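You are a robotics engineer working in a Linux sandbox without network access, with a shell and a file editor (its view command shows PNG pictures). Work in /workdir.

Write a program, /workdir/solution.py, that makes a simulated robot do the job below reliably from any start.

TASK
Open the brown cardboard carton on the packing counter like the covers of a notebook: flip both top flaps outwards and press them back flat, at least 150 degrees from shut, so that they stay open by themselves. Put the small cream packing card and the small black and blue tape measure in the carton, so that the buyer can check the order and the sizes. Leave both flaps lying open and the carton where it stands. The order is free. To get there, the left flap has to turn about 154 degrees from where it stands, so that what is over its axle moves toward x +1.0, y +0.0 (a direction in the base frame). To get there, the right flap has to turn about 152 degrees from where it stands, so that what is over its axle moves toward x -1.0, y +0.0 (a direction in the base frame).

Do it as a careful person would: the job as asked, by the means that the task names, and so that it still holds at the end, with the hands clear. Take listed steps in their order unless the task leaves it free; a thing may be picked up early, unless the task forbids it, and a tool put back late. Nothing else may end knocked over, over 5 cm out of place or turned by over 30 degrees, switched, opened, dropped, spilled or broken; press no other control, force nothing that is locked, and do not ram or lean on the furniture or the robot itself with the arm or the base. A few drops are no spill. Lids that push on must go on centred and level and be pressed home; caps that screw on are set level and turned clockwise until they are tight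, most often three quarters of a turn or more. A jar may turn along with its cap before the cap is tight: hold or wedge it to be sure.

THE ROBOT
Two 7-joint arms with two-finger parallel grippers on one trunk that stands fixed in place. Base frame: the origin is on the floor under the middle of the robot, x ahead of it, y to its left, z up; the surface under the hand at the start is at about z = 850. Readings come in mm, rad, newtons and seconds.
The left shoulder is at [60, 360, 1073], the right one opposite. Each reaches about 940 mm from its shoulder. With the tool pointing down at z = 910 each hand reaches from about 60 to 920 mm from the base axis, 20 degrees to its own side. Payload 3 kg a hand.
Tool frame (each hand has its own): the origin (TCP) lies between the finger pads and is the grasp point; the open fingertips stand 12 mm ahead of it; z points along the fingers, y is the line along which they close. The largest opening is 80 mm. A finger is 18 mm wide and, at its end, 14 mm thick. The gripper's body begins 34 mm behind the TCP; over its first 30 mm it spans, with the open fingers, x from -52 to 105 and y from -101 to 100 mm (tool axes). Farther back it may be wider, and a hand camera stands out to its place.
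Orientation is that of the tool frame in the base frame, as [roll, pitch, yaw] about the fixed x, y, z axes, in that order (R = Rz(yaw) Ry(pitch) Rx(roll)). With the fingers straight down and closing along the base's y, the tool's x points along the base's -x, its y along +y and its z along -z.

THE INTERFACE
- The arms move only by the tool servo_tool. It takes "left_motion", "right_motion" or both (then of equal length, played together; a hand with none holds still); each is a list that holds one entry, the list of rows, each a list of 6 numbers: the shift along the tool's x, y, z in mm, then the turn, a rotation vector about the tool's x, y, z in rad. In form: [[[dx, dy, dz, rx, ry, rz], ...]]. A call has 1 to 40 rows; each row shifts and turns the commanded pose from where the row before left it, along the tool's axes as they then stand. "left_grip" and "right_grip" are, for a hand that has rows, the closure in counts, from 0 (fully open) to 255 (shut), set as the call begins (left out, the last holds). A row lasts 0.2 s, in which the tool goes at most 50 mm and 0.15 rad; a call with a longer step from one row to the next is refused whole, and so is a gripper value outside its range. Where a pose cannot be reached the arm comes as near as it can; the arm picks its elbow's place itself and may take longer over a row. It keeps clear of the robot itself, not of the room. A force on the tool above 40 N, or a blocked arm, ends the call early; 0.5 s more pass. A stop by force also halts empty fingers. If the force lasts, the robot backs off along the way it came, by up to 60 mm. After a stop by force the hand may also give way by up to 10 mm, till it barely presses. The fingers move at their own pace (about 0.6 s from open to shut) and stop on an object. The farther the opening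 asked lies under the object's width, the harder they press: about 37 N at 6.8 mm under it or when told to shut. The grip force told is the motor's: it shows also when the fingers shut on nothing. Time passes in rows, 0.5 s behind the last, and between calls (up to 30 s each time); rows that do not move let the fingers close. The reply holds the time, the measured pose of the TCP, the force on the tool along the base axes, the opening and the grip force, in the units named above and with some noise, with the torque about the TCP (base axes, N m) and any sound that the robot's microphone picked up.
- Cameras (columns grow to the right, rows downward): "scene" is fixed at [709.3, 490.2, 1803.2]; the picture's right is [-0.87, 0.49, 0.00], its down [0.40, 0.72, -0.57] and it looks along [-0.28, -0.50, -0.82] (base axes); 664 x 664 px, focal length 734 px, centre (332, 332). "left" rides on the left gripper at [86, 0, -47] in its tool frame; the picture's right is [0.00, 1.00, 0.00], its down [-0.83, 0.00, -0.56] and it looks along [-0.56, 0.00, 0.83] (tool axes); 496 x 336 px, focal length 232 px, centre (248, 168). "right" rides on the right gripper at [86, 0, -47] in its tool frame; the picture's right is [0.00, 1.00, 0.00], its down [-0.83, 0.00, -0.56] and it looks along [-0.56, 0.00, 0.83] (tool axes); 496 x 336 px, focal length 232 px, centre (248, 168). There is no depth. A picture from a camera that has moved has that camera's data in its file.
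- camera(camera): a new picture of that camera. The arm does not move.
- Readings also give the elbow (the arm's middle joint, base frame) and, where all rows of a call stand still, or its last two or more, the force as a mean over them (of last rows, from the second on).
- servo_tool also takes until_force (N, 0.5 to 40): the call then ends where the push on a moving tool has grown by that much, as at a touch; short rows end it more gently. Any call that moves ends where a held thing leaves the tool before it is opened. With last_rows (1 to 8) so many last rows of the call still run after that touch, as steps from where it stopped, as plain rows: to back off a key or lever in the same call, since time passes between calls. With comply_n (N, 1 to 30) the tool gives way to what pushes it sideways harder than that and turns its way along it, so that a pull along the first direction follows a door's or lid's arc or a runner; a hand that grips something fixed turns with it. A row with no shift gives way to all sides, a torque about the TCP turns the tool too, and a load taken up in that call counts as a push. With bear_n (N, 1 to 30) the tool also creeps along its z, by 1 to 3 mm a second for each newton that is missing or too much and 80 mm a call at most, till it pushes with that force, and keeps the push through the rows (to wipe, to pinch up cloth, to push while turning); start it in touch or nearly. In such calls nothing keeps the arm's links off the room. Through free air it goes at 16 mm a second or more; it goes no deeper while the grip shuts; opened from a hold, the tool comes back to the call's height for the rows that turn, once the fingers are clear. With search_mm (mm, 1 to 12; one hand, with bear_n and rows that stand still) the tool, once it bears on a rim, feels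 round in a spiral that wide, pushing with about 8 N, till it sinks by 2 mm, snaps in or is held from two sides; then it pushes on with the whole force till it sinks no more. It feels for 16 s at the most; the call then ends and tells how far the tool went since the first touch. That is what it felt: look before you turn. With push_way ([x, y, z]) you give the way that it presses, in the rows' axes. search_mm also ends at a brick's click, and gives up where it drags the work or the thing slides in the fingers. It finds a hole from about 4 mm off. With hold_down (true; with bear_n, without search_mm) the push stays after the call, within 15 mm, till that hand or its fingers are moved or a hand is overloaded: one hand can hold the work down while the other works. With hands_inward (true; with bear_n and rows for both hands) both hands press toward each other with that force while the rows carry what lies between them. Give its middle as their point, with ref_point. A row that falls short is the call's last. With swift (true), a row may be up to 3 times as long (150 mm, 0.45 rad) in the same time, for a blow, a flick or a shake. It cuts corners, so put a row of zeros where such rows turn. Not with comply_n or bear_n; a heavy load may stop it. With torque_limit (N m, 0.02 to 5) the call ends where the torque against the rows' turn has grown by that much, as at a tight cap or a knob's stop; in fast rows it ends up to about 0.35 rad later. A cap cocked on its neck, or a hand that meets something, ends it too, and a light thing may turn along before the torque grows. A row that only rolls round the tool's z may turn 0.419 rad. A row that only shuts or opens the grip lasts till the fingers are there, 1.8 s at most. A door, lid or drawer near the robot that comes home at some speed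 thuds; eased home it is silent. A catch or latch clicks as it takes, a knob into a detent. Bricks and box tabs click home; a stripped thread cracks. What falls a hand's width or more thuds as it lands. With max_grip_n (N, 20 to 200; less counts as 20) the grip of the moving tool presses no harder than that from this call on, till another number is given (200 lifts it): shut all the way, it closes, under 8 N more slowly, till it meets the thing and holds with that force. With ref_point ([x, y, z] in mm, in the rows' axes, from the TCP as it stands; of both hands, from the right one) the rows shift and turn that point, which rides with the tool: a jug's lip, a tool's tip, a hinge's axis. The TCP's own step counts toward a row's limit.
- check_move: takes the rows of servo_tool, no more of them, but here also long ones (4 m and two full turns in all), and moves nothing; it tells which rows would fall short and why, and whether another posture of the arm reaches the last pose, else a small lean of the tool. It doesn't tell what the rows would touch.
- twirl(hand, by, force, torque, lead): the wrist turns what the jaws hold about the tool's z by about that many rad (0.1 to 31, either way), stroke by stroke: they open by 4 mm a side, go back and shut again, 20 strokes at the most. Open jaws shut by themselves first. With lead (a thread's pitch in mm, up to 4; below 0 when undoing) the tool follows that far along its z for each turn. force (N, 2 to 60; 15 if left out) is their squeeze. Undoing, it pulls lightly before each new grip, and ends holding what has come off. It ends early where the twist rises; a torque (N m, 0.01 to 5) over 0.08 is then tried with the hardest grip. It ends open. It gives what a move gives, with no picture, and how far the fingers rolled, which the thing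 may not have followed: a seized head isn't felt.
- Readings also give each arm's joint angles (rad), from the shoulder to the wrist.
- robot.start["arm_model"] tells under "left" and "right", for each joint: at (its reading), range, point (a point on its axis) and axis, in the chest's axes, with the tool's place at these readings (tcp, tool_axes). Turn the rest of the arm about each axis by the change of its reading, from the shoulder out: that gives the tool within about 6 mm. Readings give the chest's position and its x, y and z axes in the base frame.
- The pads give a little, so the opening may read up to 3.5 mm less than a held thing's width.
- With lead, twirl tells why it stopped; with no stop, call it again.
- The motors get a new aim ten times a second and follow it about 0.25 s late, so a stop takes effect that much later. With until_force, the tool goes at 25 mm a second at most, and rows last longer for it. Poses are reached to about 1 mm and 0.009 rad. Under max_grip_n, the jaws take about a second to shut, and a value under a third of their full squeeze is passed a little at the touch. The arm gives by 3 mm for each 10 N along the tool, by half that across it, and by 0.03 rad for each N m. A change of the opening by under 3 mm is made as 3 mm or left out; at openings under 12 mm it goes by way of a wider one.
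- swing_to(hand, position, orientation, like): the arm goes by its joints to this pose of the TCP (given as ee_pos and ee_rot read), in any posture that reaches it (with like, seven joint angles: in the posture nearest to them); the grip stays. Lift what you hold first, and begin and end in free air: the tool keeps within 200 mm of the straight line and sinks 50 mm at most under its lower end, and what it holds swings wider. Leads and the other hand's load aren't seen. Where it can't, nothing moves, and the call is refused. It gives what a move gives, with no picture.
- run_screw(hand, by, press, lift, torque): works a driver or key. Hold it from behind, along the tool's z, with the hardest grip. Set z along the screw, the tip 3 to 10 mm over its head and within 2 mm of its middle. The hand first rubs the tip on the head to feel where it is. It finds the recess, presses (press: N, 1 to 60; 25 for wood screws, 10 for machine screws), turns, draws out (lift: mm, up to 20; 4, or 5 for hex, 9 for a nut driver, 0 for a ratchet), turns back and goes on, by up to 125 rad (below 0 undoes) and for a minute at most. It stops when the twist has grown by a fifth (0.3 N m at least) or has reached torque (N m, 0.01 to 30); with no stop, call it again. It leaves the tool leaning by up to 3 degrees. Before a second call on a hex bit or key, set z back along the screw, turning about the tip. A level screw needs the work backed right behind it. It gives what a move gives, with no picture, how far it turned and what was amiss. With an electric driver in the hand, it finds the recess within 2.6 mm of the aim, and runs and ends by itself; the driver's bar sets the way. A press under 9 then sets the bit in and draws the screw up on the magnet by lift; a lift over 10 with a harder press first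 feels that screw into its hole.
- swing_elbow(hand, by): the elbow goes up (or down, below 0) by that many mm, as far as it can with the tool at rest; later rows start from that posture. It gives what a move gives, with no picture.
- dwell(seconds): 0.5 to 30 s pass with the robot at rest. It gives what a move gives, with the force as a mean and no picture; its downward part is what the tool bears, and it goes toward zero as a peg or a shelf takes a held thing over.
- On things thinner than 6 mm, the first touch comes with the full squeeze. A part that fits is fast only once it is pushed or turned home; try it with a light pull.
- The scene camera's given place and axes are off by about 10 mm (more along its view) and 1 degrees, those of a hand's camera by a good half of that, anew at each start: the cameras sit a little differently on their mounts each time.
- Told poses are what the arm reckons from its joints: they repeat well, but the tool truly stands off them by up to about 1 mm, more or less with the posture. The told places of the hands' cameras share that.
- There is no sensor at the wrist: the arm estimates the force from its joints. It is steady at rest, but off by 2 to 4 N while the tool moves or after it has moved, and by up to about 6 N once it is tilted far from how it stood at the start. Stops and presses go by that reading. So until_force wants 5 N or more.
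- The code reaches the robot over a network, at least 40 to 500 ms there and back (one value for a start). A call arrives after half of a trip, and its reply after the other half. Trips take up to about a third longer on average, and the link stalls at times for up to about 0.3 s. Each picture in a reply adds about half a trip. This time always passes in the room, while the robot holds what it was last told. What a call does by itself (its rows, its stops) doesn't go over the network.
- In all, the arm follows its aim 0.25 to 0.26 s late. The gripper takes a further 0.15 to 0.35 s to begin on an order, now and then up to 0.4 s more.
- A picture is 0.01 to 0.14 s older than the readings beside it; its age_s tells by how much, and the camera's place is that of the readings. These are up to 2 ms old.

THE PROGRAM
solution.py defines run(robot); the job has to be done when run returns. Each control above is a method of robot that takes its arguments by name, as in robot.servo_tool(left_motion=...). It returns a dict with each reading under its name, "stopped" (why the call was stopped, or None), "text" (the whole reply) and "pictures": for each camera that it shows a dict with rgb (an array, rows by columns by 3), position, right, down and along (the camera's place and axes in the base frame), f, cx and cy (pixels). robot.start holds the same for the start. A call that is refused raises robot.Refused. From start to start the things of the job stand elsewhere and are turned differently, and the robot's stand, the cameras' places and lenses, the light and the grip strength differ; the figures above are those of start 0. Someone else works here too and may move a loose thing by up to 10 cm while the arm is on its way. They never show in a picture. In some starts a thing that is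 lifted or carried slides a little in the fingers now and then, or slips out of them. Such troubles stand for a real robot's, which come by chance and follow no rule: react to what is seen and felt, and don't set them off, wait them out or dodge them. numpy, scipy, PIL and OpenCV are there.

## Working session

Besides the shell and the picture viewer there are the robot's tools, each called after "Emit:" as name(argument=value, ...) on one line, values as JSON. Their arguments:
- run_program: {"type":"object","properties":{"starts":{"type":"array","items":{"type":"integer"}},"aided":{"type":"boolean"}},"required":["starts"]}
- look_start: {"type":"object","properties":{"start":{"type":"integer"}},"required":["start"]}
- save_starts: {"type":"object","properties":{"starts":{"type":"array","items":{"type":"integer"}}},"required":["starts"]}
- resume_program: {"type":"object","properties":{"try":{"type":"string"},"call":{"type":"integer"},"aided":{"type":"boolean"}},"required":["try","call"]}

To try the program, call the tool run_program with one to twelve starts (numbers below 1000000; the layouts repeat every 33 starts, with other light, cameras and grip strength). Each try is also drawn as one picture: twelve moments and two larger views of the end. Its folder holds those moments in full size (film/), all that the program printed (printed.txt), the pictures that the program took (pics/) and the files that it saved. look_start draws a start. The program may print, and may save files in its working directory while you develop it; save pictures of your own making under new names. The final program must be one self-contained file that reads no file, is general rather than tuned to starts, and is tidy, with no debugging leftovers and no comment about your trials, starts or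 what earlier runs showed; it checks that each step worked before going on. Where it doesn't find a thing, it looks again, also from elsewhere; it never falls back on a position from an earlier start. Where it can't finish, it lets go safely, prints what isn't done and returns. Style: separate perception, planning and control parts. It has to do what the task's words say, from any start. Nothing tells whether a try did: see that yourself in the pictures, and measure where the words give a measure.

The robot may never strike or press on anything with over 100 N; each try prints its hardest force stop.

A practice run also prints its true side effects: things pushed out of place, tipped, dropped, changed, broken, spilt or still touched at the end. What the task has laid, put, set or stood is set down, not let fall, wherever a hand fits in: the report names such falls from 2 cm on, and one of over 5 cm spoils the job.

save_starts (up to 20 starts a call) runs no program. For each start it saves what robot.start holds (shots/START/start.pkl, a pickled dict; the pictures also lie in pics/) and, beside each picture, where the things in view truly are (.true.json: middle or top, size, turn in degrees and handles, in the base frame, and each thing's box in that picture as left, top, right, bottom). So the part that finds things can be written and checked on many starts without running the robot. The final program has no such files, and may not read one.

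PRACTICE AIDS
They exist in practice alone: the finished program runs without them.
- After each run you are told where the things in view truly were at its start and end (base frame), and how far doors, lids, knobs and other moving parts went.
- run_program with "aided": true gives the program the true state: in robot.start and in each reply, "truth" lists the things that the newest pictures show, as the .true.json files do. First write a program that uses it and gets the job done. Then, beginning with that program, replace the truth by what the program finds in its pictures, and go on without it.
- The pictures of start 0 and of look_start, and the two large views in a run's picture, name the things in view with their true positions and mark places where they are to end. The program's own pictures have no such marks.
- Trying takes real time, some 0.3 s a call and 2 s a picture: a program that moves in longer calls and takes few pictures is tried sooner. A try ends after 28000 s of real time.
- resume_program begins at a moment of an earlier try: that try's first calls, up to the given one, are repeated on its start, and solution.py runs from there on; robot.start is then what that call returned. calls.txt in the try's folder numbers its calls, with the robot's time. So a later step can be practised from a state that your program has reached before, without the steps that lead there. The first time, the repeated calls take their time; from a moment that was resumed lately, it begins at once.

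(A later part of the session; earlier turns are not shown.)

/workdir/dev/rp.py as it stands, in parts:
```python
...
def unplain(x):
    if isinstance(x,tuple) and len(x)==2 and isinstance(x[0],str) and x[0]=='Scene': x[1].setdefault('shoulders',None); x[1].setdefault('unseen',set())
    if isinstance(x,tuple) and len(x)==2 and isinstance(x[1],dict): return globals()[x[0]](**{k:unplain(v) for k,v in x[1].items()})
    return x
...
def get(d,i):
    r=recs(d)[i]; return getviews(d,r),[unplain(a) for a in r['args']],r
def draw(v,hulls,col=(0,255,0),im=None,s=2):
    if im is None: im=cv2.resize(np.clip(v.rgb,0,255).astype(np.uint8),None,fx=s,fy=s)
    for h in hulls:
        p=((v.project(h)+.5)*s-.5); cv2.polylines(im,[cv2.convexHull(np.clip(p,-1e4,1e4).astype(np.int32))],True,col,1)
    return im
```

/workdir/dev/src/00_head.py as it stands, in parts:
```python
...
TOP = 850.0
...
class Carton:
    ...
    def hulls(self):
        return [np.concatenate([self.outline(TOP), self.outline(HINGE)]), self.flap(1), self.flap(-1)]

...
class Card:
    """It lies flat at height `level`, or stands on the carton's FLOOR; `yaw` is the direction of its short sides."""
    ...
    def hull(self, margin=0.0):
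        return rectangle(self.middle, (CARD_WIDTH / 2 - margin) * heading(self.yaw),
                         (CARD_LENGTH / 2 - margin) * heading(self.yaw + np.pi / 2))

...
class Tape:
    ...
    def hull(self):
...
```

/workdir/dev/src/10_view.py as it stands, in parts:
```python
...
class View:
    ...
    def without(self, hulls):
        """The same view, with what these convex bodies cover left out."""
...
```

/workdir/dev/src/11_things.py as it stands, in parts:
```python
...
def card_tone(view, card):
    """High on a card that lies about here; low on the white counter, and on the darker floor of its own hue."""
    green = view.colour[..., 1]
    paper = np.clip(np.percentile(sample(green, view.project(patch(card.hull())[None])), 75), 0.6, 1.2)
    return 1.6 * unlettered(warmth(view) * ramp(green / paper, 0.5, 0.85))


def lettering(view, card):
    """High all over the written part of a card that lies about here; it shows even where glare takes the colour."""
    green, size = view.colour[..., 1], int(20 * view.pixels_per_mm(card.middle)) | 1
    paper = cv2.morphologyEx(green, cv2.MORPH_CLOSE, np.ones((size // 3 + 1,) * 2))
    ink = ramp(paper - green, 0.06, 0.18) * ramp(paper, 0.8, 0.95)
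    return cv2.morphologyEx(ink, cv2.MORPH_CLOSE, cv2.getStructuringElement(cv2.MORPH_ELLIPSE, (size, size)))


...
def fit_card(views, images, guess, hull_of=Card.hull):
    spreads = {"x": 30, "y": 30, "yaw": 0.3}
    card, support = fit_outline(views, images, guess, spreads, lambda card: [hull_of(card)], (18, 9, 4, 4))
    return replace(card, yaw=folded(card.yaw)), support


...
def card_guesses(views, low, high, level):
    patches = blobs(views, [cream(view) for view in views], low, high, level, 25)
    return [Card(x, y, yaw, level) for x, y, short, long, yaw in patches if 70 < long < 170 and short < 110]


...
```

```bash
cd /workdir; cl(){ cut -c1-200 | sed 's/ q \[.*ez [0-9.]*//' | cut -c1-130; }; for s in 6 12 17; do grep -B2 'SETBACK the card still' runs/049_start$s/log.txt | cl; done; for s in 12 17; do grep -B6 'SETBACK the tape is not' runs/049_start$s/log.txt | cl; done; echo; grep -E 'find_carton|^[a-z]|SETBACK|stopped|find_tape 1' runs/049_start31/log.txt | cl | head -42
```

```text
      #119 213.6 r 2 [ 405.7 -449.2  906. ] F [3.7, 0.0, -1.8] w 0.0 
    [34] find_card 1 [ 720.9 -255.   850.5] -74  err [294.9 167.  -40.5 -75.8] 0.4s
  SETBACK the card still lies on the counter
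      #151 307.8 r 2 [ 456.7 -495.9  906.2] F [-4.6, 0.1, -2.9] w 0.3 
    [46] find_card 1 [ 767.7 -366.8  850.5] -81  err [289.7 101.2 -41.5 -83.5] 0.2s
  SETBACK the card still lies on the counter
      #132 253.5 r 2 [ 403.5 -485.5  905.6] F [-3.3, 0.5, -0.1] w 0.2 
    [40] find_card 1 [ 722.7 -306.2  850.5] -76  err [299.7 150.8 -40.5 -77.6] 0.3s
  SETBACK the card still lies on the counter
      #85 188.9 r 14 [ 596.7 -102.6 1045. ] F [-1.6, 1.1, -0.1] w 79.9 
    [27] find_tape 1 [ 606.3 -124.5  962.5] 22 True err [1.3 0.5 1.5 0.6] 0.3s
    plan right [ 596.8 -100.7 1045.5] z [0.13, -0.32, -0.94] cost 195 room 40 open 80 5.3s
      #88 192.7 r 1 [ 597.1 -100.3 1046.2] F [-2.3, 0.7, -0.3] w 79.9 
      #89 196.5 r 6 [ 606.  -124.6  974.9] F [-2.1, 1.9, 1.0] w 79.9 
    [28] find_tape 1 [ 598.7 -107.2  945. ] 21 False err [ -6.3  17.8 -16.   -0.1] 1.0s
  SETBACK the tape is not where it was
      #68 145.7 r 14 [ 518.    31.6 1043.6] F [-2.3, -0.9, -0.6] w 79.8 
    [21] find_tape 1 [515.6  19.6 962.5] 159 True err [0.6 1.6 0.5 1.3] 0.1s
    plan right [ 521.1   34.2 1044.4] z [-0.07, -0.19, -0.98] cost 122 room 40 open 80 5.1s
      #71 149.2 r 1 [ 521.2   34.5 1044.4] F [-0.8, -0.7, 0.0] w 79.8 
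      #72 152.9 r 6 [515.5  18.4 971.4] F [-0.9, 0.9, 0.2] w 79.8 
    [22] find_tape 1 [522.9  37.4 945. ] 339 False err [  7.9  19.4 -17.    0.8] 0.7s
  SETBACK the tape is not where it was

    [0] find_carton 12 [498.5 154.5 -48.6  10.7  13. ] err [ 0.5 -0.5  0.4] true 10.8 12.9 2.4s
    [3] find_tape 12 [475.2 488.  883.5] 24 True err [ 0.2 -1.   0.5 -0.2] 13.0s
open_flap 1
    [4] find_carton 1 [496.3 153.3 -48.5  10.7  13. ] err [-1.7 -1.7  0.5] true 10.8 12.9 0.1s
take_stock
    [5] find_carton 2 [501.8 150.8 -48.5 165.8   1.8] err [ 0.8 -1.2  0.5] true 165.7 1.1 0.4s
put_tape
    [9] find_tape 1 [473.9 488.1 883.5] 24 True err [-1.1 -0.9  0.5  0.1] 0.1s
    [10] find_tape 1 [474.9 484.6 883.5] 17 True err [-0.1 -4.4  0.5 -6.8] 0.1s
      #42  97.6 l 5 [ 599.3  166.4 1015.7] F [-0.1, -1.7, -2.1] w 31.6 stopped in row 4 (left hand): the force on the tool changed
      #43 100.5 l 15 [ 499.1  422.1 1000.4] F [-0.9, -3.1, -1.5] w 0.0 stopped in row 11 (left hand): the held thing left the tool
  SETBACK it has slipped out of the fingers
take_stock
    [11] find_carton 2 [518.3 116.3 -56.3 167.5   1. ] err [1.3 0.3 0.7] true 166.2 -0.0 0.2s
put_tape
    [15] find_tape 1 [567.1 368.8 866. ] 207 False err [0.1 0.8 0.  0.4] 2.2s
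    [16] find_tape 1 [566.4 368.8 866. ] 207 False err [-0.6  0.8  0.   0. ] 0.2s
    [17] find_tape 1 [564.4 369.1 866. ] 207 False err [-2.6  1.1  0.  -0. ] 0.1s
      #63 140.2 l 13 [620.6 116.6 944.8] F [-0.1, -0.9, -0.7] w 71.6 stopped in row 13 (left hand): the force on the tool changed 
    [18] find_tape 1 [621.9 116.8 945. ] 215 False err [-0.1  1.8  1.   0.9] 0.2s
take_stock
    [19] find_carton 2 [518.  114.8 -57.2 166.5   0.5] err [ 1.  -1.2 -0.2] true 166.2 -0.0 0.1s
open_flap -1
    [23] find_carton 1 [517.1 115.7 -57.2 166.5   0.5] err [ 0.1 -0.3 -0.2] true 166.2 -0.0 0.1s
take_stock
    [24] find_carton 2 [514.4 119.7 -58.  169.1 165.3] err [ 0.4 -0.3 -0. ] true 167.4 164.4 0.4s
put_card
      #137 247.2 r 13 [ 298.9 -191.3  887.8] F [3.4, 1.0, 2.8] w 0.0 stopped in row 13 (right hand): the force on the tool changed
  SETBACK there is no room for the hand, or no arm reaches
take_stock
    [39] find_carton 2 [514.5 119.7 -58.  168.5 165.2] err [ 0.5 -0.3 -0. ] true 167.4 164.4 0.2s
put_card
      #169 302.9 r 14 [ 300.  -173.9  886.7] F [3.4, 2.7, 4.8] w 0.0 stopped in row 14 (right hand): the force on the tool changed
  SETBACK there is no room for the hand, or no arm reaches
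take_stock
    [48] find_carton 2 [514.5 119.7 -58.  168.7 165.2] err [ 0.5 -0.3 -0. ] true 167.4 164.4 0.1s
put_card
      #213 370.2 r 14 [ 300.1 -173.3  887. ] F [3.4, -0.1, 3.3] w 0.0 stopped in row 14 (right hand): the force on the tool change
  SETBACK there is no room for the hand, or no arm reaches
take_stock
    [60] find_carton 2 [514.6 119.8 -58.  168.5 165.1] err [ 0.6 -0.2  0. ] true 167.4 164.4 0.1s
put_card
```

```bash
cd /workdir; cl(){ cut -c1-230 | cut -c1-170; }; sed -n '/^put_tape/,/SETBACK/p' runs/049_start31/log.txt | head -18 | cl; sed -n '/^put_card/,/SETBACK/p' runs/049_start31/log.txt | sed -n '1,/SETBACK/p' | tail -32 | cl | awk '!/check/ || c++<3'; cd dev; cat > t40.py <<'E'
exec(open('/workdir/dev/rp.py').read())
ims=[]
for d,i in (('049_start6',34),('049_start12',46)):
    vs,a,r=get(d,i); v=vs[0]; c=unplain(r['res']); ims.append(draw(v,[c.hull()],s=1))
    for g in card_guesses([v.without(a[0].carton.hulls())],(a[0].edge,-900),(a[0].wall,900),TOP):
        m=[v.without(a[0].carton.hulls())]
        print(g,fit_card(m,[card_tone(m[0],g)],g)[1],fit_card(m,[lettering(m[0],g)],g,partial(Card.hull,margin=6.5))[1])
vs,a,r=get('049_start31',10); ims.append(draw(vs[0],[unplain(r['res']).hull()],s=1))
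from PIL import Image
Image.fromarray(np.concatenate(ims,1)).save('a.png')
E
python3 t40.py
```

```text
put_tape
    plan left [475.4 487.8 971. ] z [-0.0, -0.0, -1.0] cost 345 room 40 open 54 6.0s
      #32  80.6 l 14 [475.  487.6 970.4] F [-0.4, -1.9, -0.7] w 53.6 q [-0.4 -0.2  0.1  2.6  0.   0.8  0.1] ez 1398.8 
    [9] find_tape 1 [473.9 488.1 883.5] 24 True err [-1.1 -0.9  0.5  0.1] 0.1s
    plan left [473.9 488.1 971. ] z [-0.0, -0.0, -1.0] cost 344 room 40 open 54 2.7s
      #35  83.2 l 1 [474.4 488.9 971.7] F [-0.6, -2.5, -1.0] w 53.6 q [-0.4 -0.2  0.1  2.6  0.   0.8  0.1] ez 1398.9 
      #36  86.9 l 6 [473.6 487.9 896.1] F [-0.3, -0.5, -1.0] w 53.6 q [-0.4 -0.   0.1  2.6  0.   0.5  0.1] ez 1390.8 
    [10] find_tape 1 [474.9 484.6 883.5] 17 True err [-0.1 -4.4  0.5 -6.8] 0.1s
      #38  90.1 l 3 [473.6 488.  896.3] F [-0.4, -0.6, -1.0] w 32.0 q [-0.4 -0.   0.1  2.6  0.   0.5  0.1] ez 1390.8 
      #39  92.0 l 6 [474.  488.2 970.2] F [0.9, -1.1, -2.9] w 31.6 q [-0.3 -0.2  0.   2.6  0.   0.8  0.1] ez 1398.9 
    plan left [ 599.8  167.5 1020. ] z [0.0, 0.0, -1.0] cost 333 room 23 open 54 0.6s
      #41  96.1 l 15 [ 599.3  166.5 1018.4] F [0.0, -0.9, -3.4] w 31.6 q [-0.1  0.1  0.4  2.  -0.1  1.   1.1] ez 1375.0 
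      #42  97.6 l 5 [ 599.3  166.4 1015.7] F [-0.1, -1.7, -2.1] w 31.6 q [-0.   0.1  0.4  2.  -0.1  1.   1.1] ez 1375.0 stopped in row 4 (left hand): the force on the too
      #43 100.5 l 15 [ 499.1  422.1 1000.4] F [-0.9, -3.1, -1.5] w 0.0 q [-0.3 -0.2  0.1  2.5  0.   0.8  0.3] ez 1399.0 stopped in row 11 (left hand): the held thing left
  SETBACK it has slipped out of the fingers
put_tape
    plan left [508.1 365.7 942. ] z [-0.0, 0.0, -1.0] cost 402 room 29 open 80 7.1s
      #49 114.6 l 14 [506.9 365.1 941.3] F [-0.6, -1.7, -0.6] w 80.0 q [ 0.1 -0.1 -0.1  2.6 -0.   0.7 -1.1] ez 1395.0 
      #108 203.3 r 3 [ 350.6 -228.8  868.4] F [1.4, 1.0, 1.0] w 80.0 q [ 0.3 -0.1  0.1  2.8  0.2  0.7  0.2] ez 1397.1 
    [32] find_card 1 [ 331.7 -230.5  850.5] 1  err [ 0.7 -1.5  0.5 -0.2] 0.1s
      #110 205.7 r 6 [ 350.5 -229.1  864.4] F [0.1, 0.3, 7.2] w 80.0 q [ 0.3 -0.1  0.1  2.8  0.2  0.7  0.2] ez 1396.9 
      #111 207.2 r 4 [ 323.5 -216.8  864.2] F [4.8, -0.6, 6.7] w 80.0 q [ 0.4 -0.2  0.1  2.9  0.2  0.7  0.3] ez 1398.9 
      #112 208.9 r 5 [ 321.6 -217.5  966.8] F [1.5, 1.6, 0.0] w 80.0 q [ 0.4 -0.5  0.1  2.8  0.2  1.1  0.3] ez 1390.9 
    [33] find_card 1 [ 311.5 -219.3  850.5] 0  err [ 0.5 -0.3  0.5  0.4] 0.1s
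    plan right [ 329.9 -219.2  968.4] z [-0.26, -0.0, -0.97] cost 16 room 24 open 80 0.6s
      #115 210.5 r 1 [ 330.1 -219.5  967.7] F [1.0, 1.2, -0.4] w 80.0 q [ 0.3 -0.5  0.1  2.8  0.2  1.1  0.3] ez 1392.0 
    [34] find_card 1 [ 311.1 -219.4  850.5] 0  err [ 0.1 -0.4  0.5  0.1] 0.1s
    plan right [ 329.5 -219.4  968.4] z [-0.26, -0.0, -0.97] cost 16 room 24 open 80 0.6s
      #118 212.2 r 1 [ 329.6 -218.9  968.5] F [1.5, 0.7, 0.0] w 80.0 q [ 0.3 -0.5  0.1  2.8  0.2  1.1  0.3] ez 1392.1 
      #119 213.7 r 4 [ 329.6 -220.3  884. ] F [1.8, 1.9, 2.3] w 80.0 q [ 0.3 -0.2  0.1  2.9  0.2  0.8  0.3] ez 1399.0 
      #120 215.2 r 4 [ 329.  -219.   868.2] F [1.3, 1.0, 2.3] w 80.0 q [ 0.4 -0.2  0.1  2.9  0.2  0.7  0.3] ez 1398.9 
    [35] find_card 1 [ 311.7 -220.3  850.5] 0  err [ 0.7 -1.3  0.5  0.2] 0.2s
      #122 217.6 r 6 [ 330.1 -219.   864.4] F [-0.5, 0.4, 7.2] w 80.0 q [ 0.4 -0.2  0.1  2.9  0.2  0.7  0.3] ez 1398.1 
      #123 218.7 r 2 [ 321.8 -217.1  864.3] F [4.1, -0.7, 7.2] w 80.0 q [ 0.4 -0.2  0.1  2.9  0.2  0.7  0.3] ez 1398.9 
      #124 220.4 r 5 [ 322.  -218.   966.9] F [3.3, -0.6, -0.1] w 80.0 q [ 0.3 -0.5  0.1  2.8  0.2  1.1  0.3] ez 1391.0 
    [36] find_card 1 [ 304.  -217.9  850.5] 0  err [1.  0.1 0.5 0.2] 0.1s
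    plan right [ 264.5 -162.1  939.4] z [0.63, -0.64, -0.44] cost 47 room 13 open 80 0.7s
      #127 225.5 r 18 [ 264.5 -161.7  939.4] F [2.3, 0.6, 2.0] w 80.0 q [ 0.5 -0.3  0.9  2.8 -0.8  1.3  0.6] ez 1391.9 
    [37] find_card 1 [ 302.7 -216.6  850.5] 0  err [-0.3  1.4  0.5  0.1] 0.1s
      #129 231.0 r 14 [ 298.8 -192.   868.5] F [1.0, 1.7, 1.6] w 80.0 q [ 0.3  0.1  0.8  2.8 -1.1  1.3  0.9] ez 1382.0 
      #130 232.7 r 5 [ 299.1 -191.6  891.4] F [2.2, 0.8, 0.7] w 80.0 q [ 0.3 -0.   0.8  2.8 -1.1  1.2  0.8] ez 1390.8 
      #131 234.8 r 3 [ 299.1 -191.6  891.3] F [2.4, 0.7, 0.7] w 0.0 q [ 0.3 -0.   0.8  2.8 -1.1  1.2  0.8] ez 1390.9 
      #132 236.2 r 2 [ 304.6 -192.2  906.5] F [4.4, 0.2, 0.1] w 0.0 q [ 0.4 -0.1  0.8  2.8 -1.   1.2  0.7] ez 1393.9 
    [38] find_card 1 None 0.3s
      #134 239.3 r 5 [ 398.1 -191.2  965.8] F [2.4, 2.2, 1.5] w 0.0 q [ 0.2 -0.2  0.7  2.7 -1.1  1.1  0.5] ez 1396.1 
      #135 242.3 r 6 [ 299.3 -192.3  951.7] F [4.0, -0.4, 2.0] w 0.0 q [ 0.4 -0.4  0.8  2.9 -0.9  1.2  0.5] ez 1390.1 
      #136 243.7 r 3 [ 299.2 -191.4  911.2] F [3.4, 0.5, 1.8] w 0.0 q [ 0.4 -0.2  0.8  2.9 -1.   1.2  0.7] ez 1394.0 
      #137 247.2 r 13 [ 298.9 -191.3  887.8] F [3.4, 1.0, 2.8] w 0.0 q [ 0.3 -0.   0.8  2.8 -1.1  1.2  0.8] ez 1389.9 stopped in row 13 (right hand): the force on the too
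      #138 249.3 r 3 [ 298.9 -191.4  887.8] F [3.6, 1.0, 2.2] w 79.8 q [ 0.3 -0.   0.8  2.8 -1.1  1.2  0.8] ez 1390.8 
  SETBACK there is no room for the hand, or no arm reaches
Card(x=722.636962890625, y=-261.5294494628906, yaw=np.float64(-1.3258176475330128), level=850.0) 0.5 0.5588235294117647
Card(x=766.4468994140625, y=-372.9839782714844, yaw=np.float64(-1.3909428218564055), level=850.0) 0.5263157894736842 0.6764705882352942
```

View /workdir/dev/a.png

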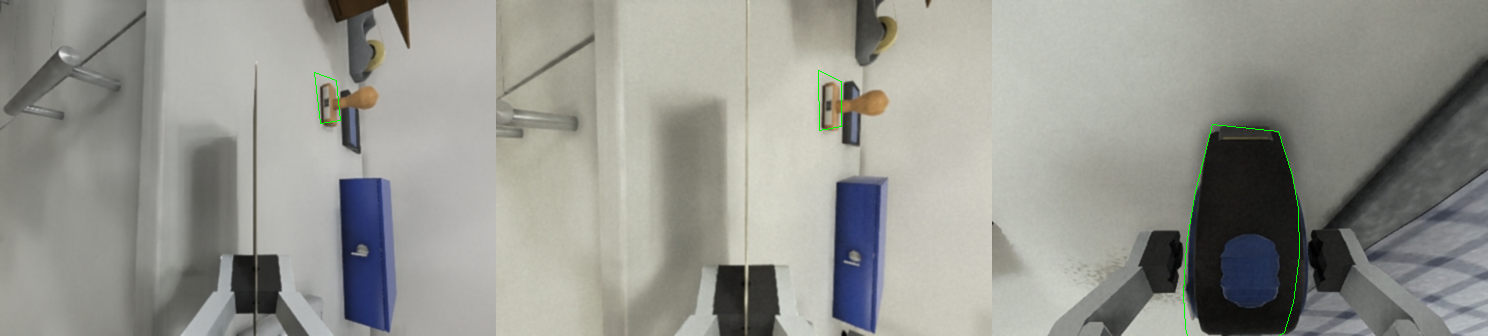

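```bash
cd /workdir && wc -l dev/src/*.py && cat dev/src/00_head.py
```

```text
  335 dev/src/00_head.py
  156 dev/src/10_view.py
  361 dev/src/11_things.py
   97 dev/src/12_room.py
  519 dev/src/20_plan.py
  108 dev/src/30_control.py
  349 dev/src/40_job.py
 1925 total
"""Open the carton and put the tape measure and the packing card in it.

A flap is hooked with the shut fingers and swung over; if the water bottle stands in its way, that
is first stood a little aside. The tape measure and the card are stood in the two free ends of the
carton, between the shirts and the wall. If an open flap would cover the tape measure, it waits on
the shirts till that flap is open. The card is slid part way over the counter's edge and taken by
its faces. After each step the hands stand back and look, and what they see decides the next step.

Units are mm, rad and N, in the robot's base frame unless said otherwise.
"""
import copy
import itertools
from collections import Counter
from contextlib import contextmanager
from dataclasses import dataclass, replace
from functools import cache, partial
from typing import NamedTuple

import cv2
import numpy as np
from scipy import ndimage
from scipy.optimize import least_squares
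from scipy.spatial import cKDTree
from scipy.spatial.transform import Rotation

deg = np.radians
AHEAD, LEFT, UP = np.eye(3)
CIRCLE = np.array([(np.cos(angle), np.sin(angle), 0.0) for angle in np.arange(16) * np.pi / 8])
HANDS = ("left", "right")
OTHER = {"left": "right", "right": "left"}
SAME_PLACE = 9.0                            # how far apart two sightings of a thing that has not moved may be

# The counter and the things of the job.
TOP = 850.0
HANDLE_DEPTH, HANDLE_TOP = 40.0, TOP - 48   # the cupboard handles below the counter's edge
HALF_WIDTH, HALF_LENGTH = 118.5, 185.0      # the carton, across and along its hinges
FLOOR, SHIRTS, RIM, HINGE = TOP + 3, TOP + 79, TOP + 89, TOP + 91
SHIRTS_HALF_WIDTH, SHIRTS_HALF_LENGTH = 108.0, 138.0
END_PLACE = 163.0                           # along the carton: amid the free end between the shirts and the wall
FLAP_WIDTH, FLAP_HALF_LENGTH, BOARD = 114.0, 183.0, 3.0
FLAP_FLAT = deg(166)                        # where a flap is left
FLAP_OPEN = deg(157)                        # the 150 degrees asked for, and a margin for measuring
CARD_LENGTH, CARD_WIDTH = 127.0, 76.0
TAPE_LENGTH, TAPE_THICKNESS, TAPE_HEIGHT = 72.0, 32.0, 67.0
BOTTLE_RADIUS, BOTTLE_SHOULDER = 32.0, TOP + 155
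CAP_RADIUS, CAP_FOOT, CAP_TOP = 16.0, TOP + 197, TOP + 216

# The hand, in its tool frame.
SHUT, AJAR, WIDE = 0.0, 13.0, 80.0
TIP, FINGER_HALF_WIDTH = 12.0, 9.0
CAMERA_PLACE = np.array([86.0, 0.0, -47.0])
CAMERA_PITCH = deg(34.3)
CAMERA_AXES = np.array([[0.0, -np.cos(CAMERA_PITCH), -np.sin(CAMERA_PITCH)],
                        [1.0, 0.0, 0.0],
                        [0.0, -np.sin(CAMERA_PITCH), np.cos(CAMERA_PITCH)]])
PADS = (np.array([9.0, 0.0, -2.6]) - CAMERA_PLACE) @ CAMERA_AXES    # their middle as the camera sees it, in its axes


class Setback(Exception):
    """A step did not work out; the job takes stock and goes on from what it then sees."""


class Lost(Setback):
    """The fingers hold nothing."""


# ======================================================================================
# Geometry
# ======================================================================================

def unit(vector):
    return vector / np.linalg.norm(vector, axis=-1, keepdims=True)


def heading(yaw):
    return np.array([np.cos(yaw), np.sin(yaw), 0.0])


def folded(yaw):
    """The same line's direction, within a quarter turn of 0."""
    return (yaw + np.pi / 2) % np.pi - np.pi / 2


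def yaw_between(a, b):
    """The turn about the upright from one direction to another, seen from above."""
    return np.arctan2(np.cross(a, b)[2], a[:2] @ b[:2])


def turn(rotation_vector):
    return Rotation.from_rotvec(rotation_vector).as_matrix()


def frame(z, x):
    """The axes whose z is given and whose x is as near to the given one as it can be."""
    z = unit(z)
    x = unit(x - z * (x @ z))
    return np.column_stack([x, np.cross(z, x), z])


def at_height(point, z):
    return np.array([point[0], point[1], z])


def rectangle(middle, half_a, half_b):
    return np.array([middle + i * half_a + j * half_b for i, j in ((-1, -1), (1, -1), (1, 1), (-1, 1))])


def patch(corners, pitch=10.0):
    """A grid of points on a parallelogram."""
    side_a, side_b = corners[1] - corners[0], corners[3] - corners[0]
    a, b = (np.linspace(0, 1, int(np.linalg.norm(side) / pitch) + 2) for side in (side_a, side_b))
    return (corners[0] + a[:, None, None] * side_a + b[None, :, None] * side_b).reshape(-1, 3)


class Pose(NamedTuple):
    position: np.ndarray
    axes: np.ndarray

    def shifted(self, shift):
        return Pose(self.position + shift, self.axes)

    def carried(self, thing, goal):
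        """This pose, moved along with a thing that goes to its goal."""
        rotation = turn((goal.yaw - thing.yaw) * UP)
        return Pose(goal.middle + rotation @ (self.position - thing.middle), rotation @ self.axes)

    def local(self, points):
        return (points - self.position) @ self.axes

    def placed(self, points):
        return self.position + points @ self.axes.T

    def turn_to(self, other):
        """The rotation vector, in this pose's axes, that leads to the other's axes."""
        return Rotation.from_matrix(self.axes.T @ other.axes).as_rotvec()

    def distance(self, other):
        """A measure in mm of both shift and turn."""
        return np.linalg.norm(other.position - self.position) + 100 * np.linalg.norm(self.turn_to(other))


def in_steps(path, step, angle):
    """The poses that divide a path into steps no longer than these, without its first."""
    poses = []
    for a, b in zip(path, path[1:]):
        shift, twist = b.position - a.position, a.turn_to(b)
        count = int(max(np.linalg.norm(shift) / step, np.linalg.norm(twist) / angle)) + 1
        poses += [Pose(a.position + shift * part, a.axes @ turn(twist * part))
                  for part in np.arange(1, count + 1) / count]
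    return poses


@dataclass(frozen=True)
class Carton:
    """Flap `side` (+1 or -1) has its hinge at side * HALF_WIDTH along `across`."""
    x: float
    y: float
    yaw: float
    plus_angle: float
    minus_angle: float

    @property
    def middle(self):
        return self.point(0, 0, TOP)

    @property
    def across(self):
        return heading(self.yaw)

    @property
    def along(self):
        return heading(self.yaw + np.pi / 2)

    def point(self, across, along, z):
        return np.array([self.x, self.y, z]) + across * self.across + along * self.along

    def local(self, points):
        """Coordinates across and along, from the middle."""
        return (points - self.middle) @ np.column_stack([self.across, self.along])

    def angle(self, side):
        return self.plus_angle if side > 0 else self.minus_angle

    def with_angle(self, side, angle):
        return replace(self, **{"plus_angle" if side > 0 else "minus_angle": angle})

    def flap(self, side):
        half = FLAP_WIDTH / 2 * (UP * np.sin(self.angle(side)) - side * self.across * np.cos(self.angle(side)))
        return rectangle(self.point(side * HALF_WIDTH, 0, HINGE) + half, half, FLAP_HALF_LENGTH * self.along)

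    def bears(self, thing):
        """Whether a thing's middle is over the inside of the carton, or of an open flap."""
        across, along = self.local(thing.middle)
        width = HALF_WIDTH + FLAP_WIDTH * max(0, -np.cos(self.angle(across)))
        return abs(across) < width and abs(along) < HALF_LENGTH and self.angle(across) > deg(60)

    def holds(self, thing):
        """Whether a thing lies within the walls, with no part of it on a flap."""
        return self.bears(thing) and np.abs(self.local(thing.hull())[:, 0]).max() < HALF_WIDTH + 2

    def sweep_gap(self, point):
        """How far a point is, seen from above, from the carton with its flaps open; below 0 within them."""
        beyond = np.abs(self.local(point)) - [HALF_WIDTH - FLAP_WIDTH * np.cos(FLAP_FLAT), FLAP_HALF_LENGTH]
        return np.linalg.norm(np.maximum(beyond, 0)) + min(beyond.max(), 0)

    def draped(self, points):
        """The points, let down on the shirts or on an open flap."""
        across = self.local(points)[..., :1]
        out, slope = np.abs(across) - HALF_WIDTH, -np.tan(np.where(across > 0, self.plus_angle, self.minus_angle))
        z = np.interp(out, (-5, 0), (SHIRTS, HINGE + BOARD / 2)) + np.maximum(out, 0) * np.clip(slope, 0, 1)
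        return np.concatenate([points[..., :2], z], axis=-1)

    def shirts(self):
        """Points on top of the shirts, short of their rounded ends."""
        half_length = SHIRTS_HALF_LENGTH - 20
        return patch(rectangle(self.point(0, 0, SHIRTS), SHIRTS_HALF_WIDTH * self.across, half_length * self.along), 20.0)

    def outline(self, z):
        return rectangle(self.point(0, 0, z), HALF_WIDTH * self.across, HALF_LENGTH * self.along)

    def hulls(self):
        return [np.concatenate([self.outline(TOP), self.outline(HINGE)]), self.flap(1), self.flap(-1)]

    def may_hide(self, point, eye):
        """False if both lie beyond the same end or side of the carton."""
        extent, both = self.local(np.concatenate(self.hulls())), self.local(np.array([point, eye]))
        return not np.any((both > extent.max(0)).all(0) | (both < extent.min(0)).all(0))

    def points(self):
        foot, rim = self.outline(TOP), self.outline(RIM)
        faces = [np.array([foot[i - 1], foot[i], rim[i], rim[i - 1]]) for i in range(4)]
        faces += [self.flap(side) + BOARD / 2 * UP for side in (-1, 1)]
        return np.concatenate([patch(face, 12.0) for face in faces])


@dataclass(frozen=True)
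class Card:
    """It lies flat at height `level`, or stands on the carton's FLOOR; `yaw` is the direction of its short sides."""
    x: float
    y: float
    yaw: float
    level: float

    @property
    def middle(self):
        return np.array([self.x, self.y, self.level + 0.5])

    def hull(self, margin=0.0):
        return rectangle(self.middle, (CARD_WIDTH / 2 - margin) * heading(self.yaw),
                         (CARD_LENGTH / 2 - margin) * heading(self.yaw + np.pi / 2))

    def gaps(self, points):
        """How far the points are from the card's outline, seen from above; below 0 within it."""
        local = (points - self.middle) @ np.column_stack([heading(self.yaw), heading(self.yaw + np.pi / 2)])
        return np.max(np.abs(local) - np.array([CARD_WIDTH, CARD_LENGTH]) / 2, axis=1)


@dataclass(frozen=True)
class Tape:
    """The D-shaped case stands on its flat base or lies on a side; `yaw` is the direction of its length."""
    x: float
    y: float
    yaw: float
    level: float
    upright: bool

    @property
    def middle(self):
        return np.array([self.x, self.y, self.level + (TAPE_HEIGHT if self.upright else TAPE_THICKNESS) / 2])

    def hull(self):
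        case = np.concatenate([CIRCLE[:9], [(-1, -1, 0), (1, -1, 0)]]) * [TAPE_LENGTH / 2 - 1, TAPE_HEIGHT / 2, 0]
        boss = 24 * CIRCLE[::2] + 2.5 * UP
        half = np.concatenate([case, boss]) + (TAPE_THICKNESS / 2 - 1) * UP
        sideways = heading(self.yaw + np.pi / 2)
        axes = np.array([heading(self.yaw), *((UP, sideways) if self.upright else (sideways, UP))])
        return self.middle + np.concatenate([half, half * [1, 1, -1]]) @ axes


@dataclass(frozen=True)
class Bottle:
    """The water bottle, which may stand in the way of a flap. It is seen and held by its cap."""
    x: float
    y: float

    @property
    def middle(self):
        return np.array([self.x, self.y, (CAP_FOOT + CAP_TOP) / 2])

    def rings(self, heights):
        radii = np.interp(heights, (BOTTLE_SHOULDER, CAP_FOOT), (BOTTLE_RADIUS, CAP_RADIUS))
        return np.concatenate([at_height(self.middle, z) + radius * CIRCLE for z, radius in zip(heights, radii)])

    def hull(self):
        return self.rings((CAP_FOOT, CAP_TOP))

    def points(self):
        return self.rings(np.linspace(TOP, CAP_TOP, 12))


@dataclass
class Scene:
    """What is known of the room."""
    edge: float
    wall: float
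    carton: Carton
    shoulders: dict
    unseen: set                     # the things whose place is None or a guess, till they are seen again
    clutter: np.ndarray = None      # points in the other things that stand on the counter
    marks: np.ndarray = None        # points where the counter is not bare
    card: Card = None
    tape: Tape = None
    bottle: Bottle = None
    bottle_goal: Bottle = None      # where it has to go, if it stands in the way

    def known(self, name):
        return None if name in self.unseen else getattr(self, name)

    def guess(self, name, thing):
        setattr(self, name, thing)
        self.unseen.add(name)

    def stowed(self, name):
        """Whether a thing has been seen standing in an end of the carton, where it stays."""
        return getattr(self.known(name), "level", None) == FLOOR

    def free_ends(self, name):
        """The ends of the carton that this thing leaves free."""
        taken = np.sign(self.carton.local(self.known(name).middle)[1]) if self.stowed(name) else 0
        return [end for end in (-1, 1) if end != taken]

    def packed(self, name):
        return name not in self.unseen and self.carton.holds(getattr(self, name))
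```

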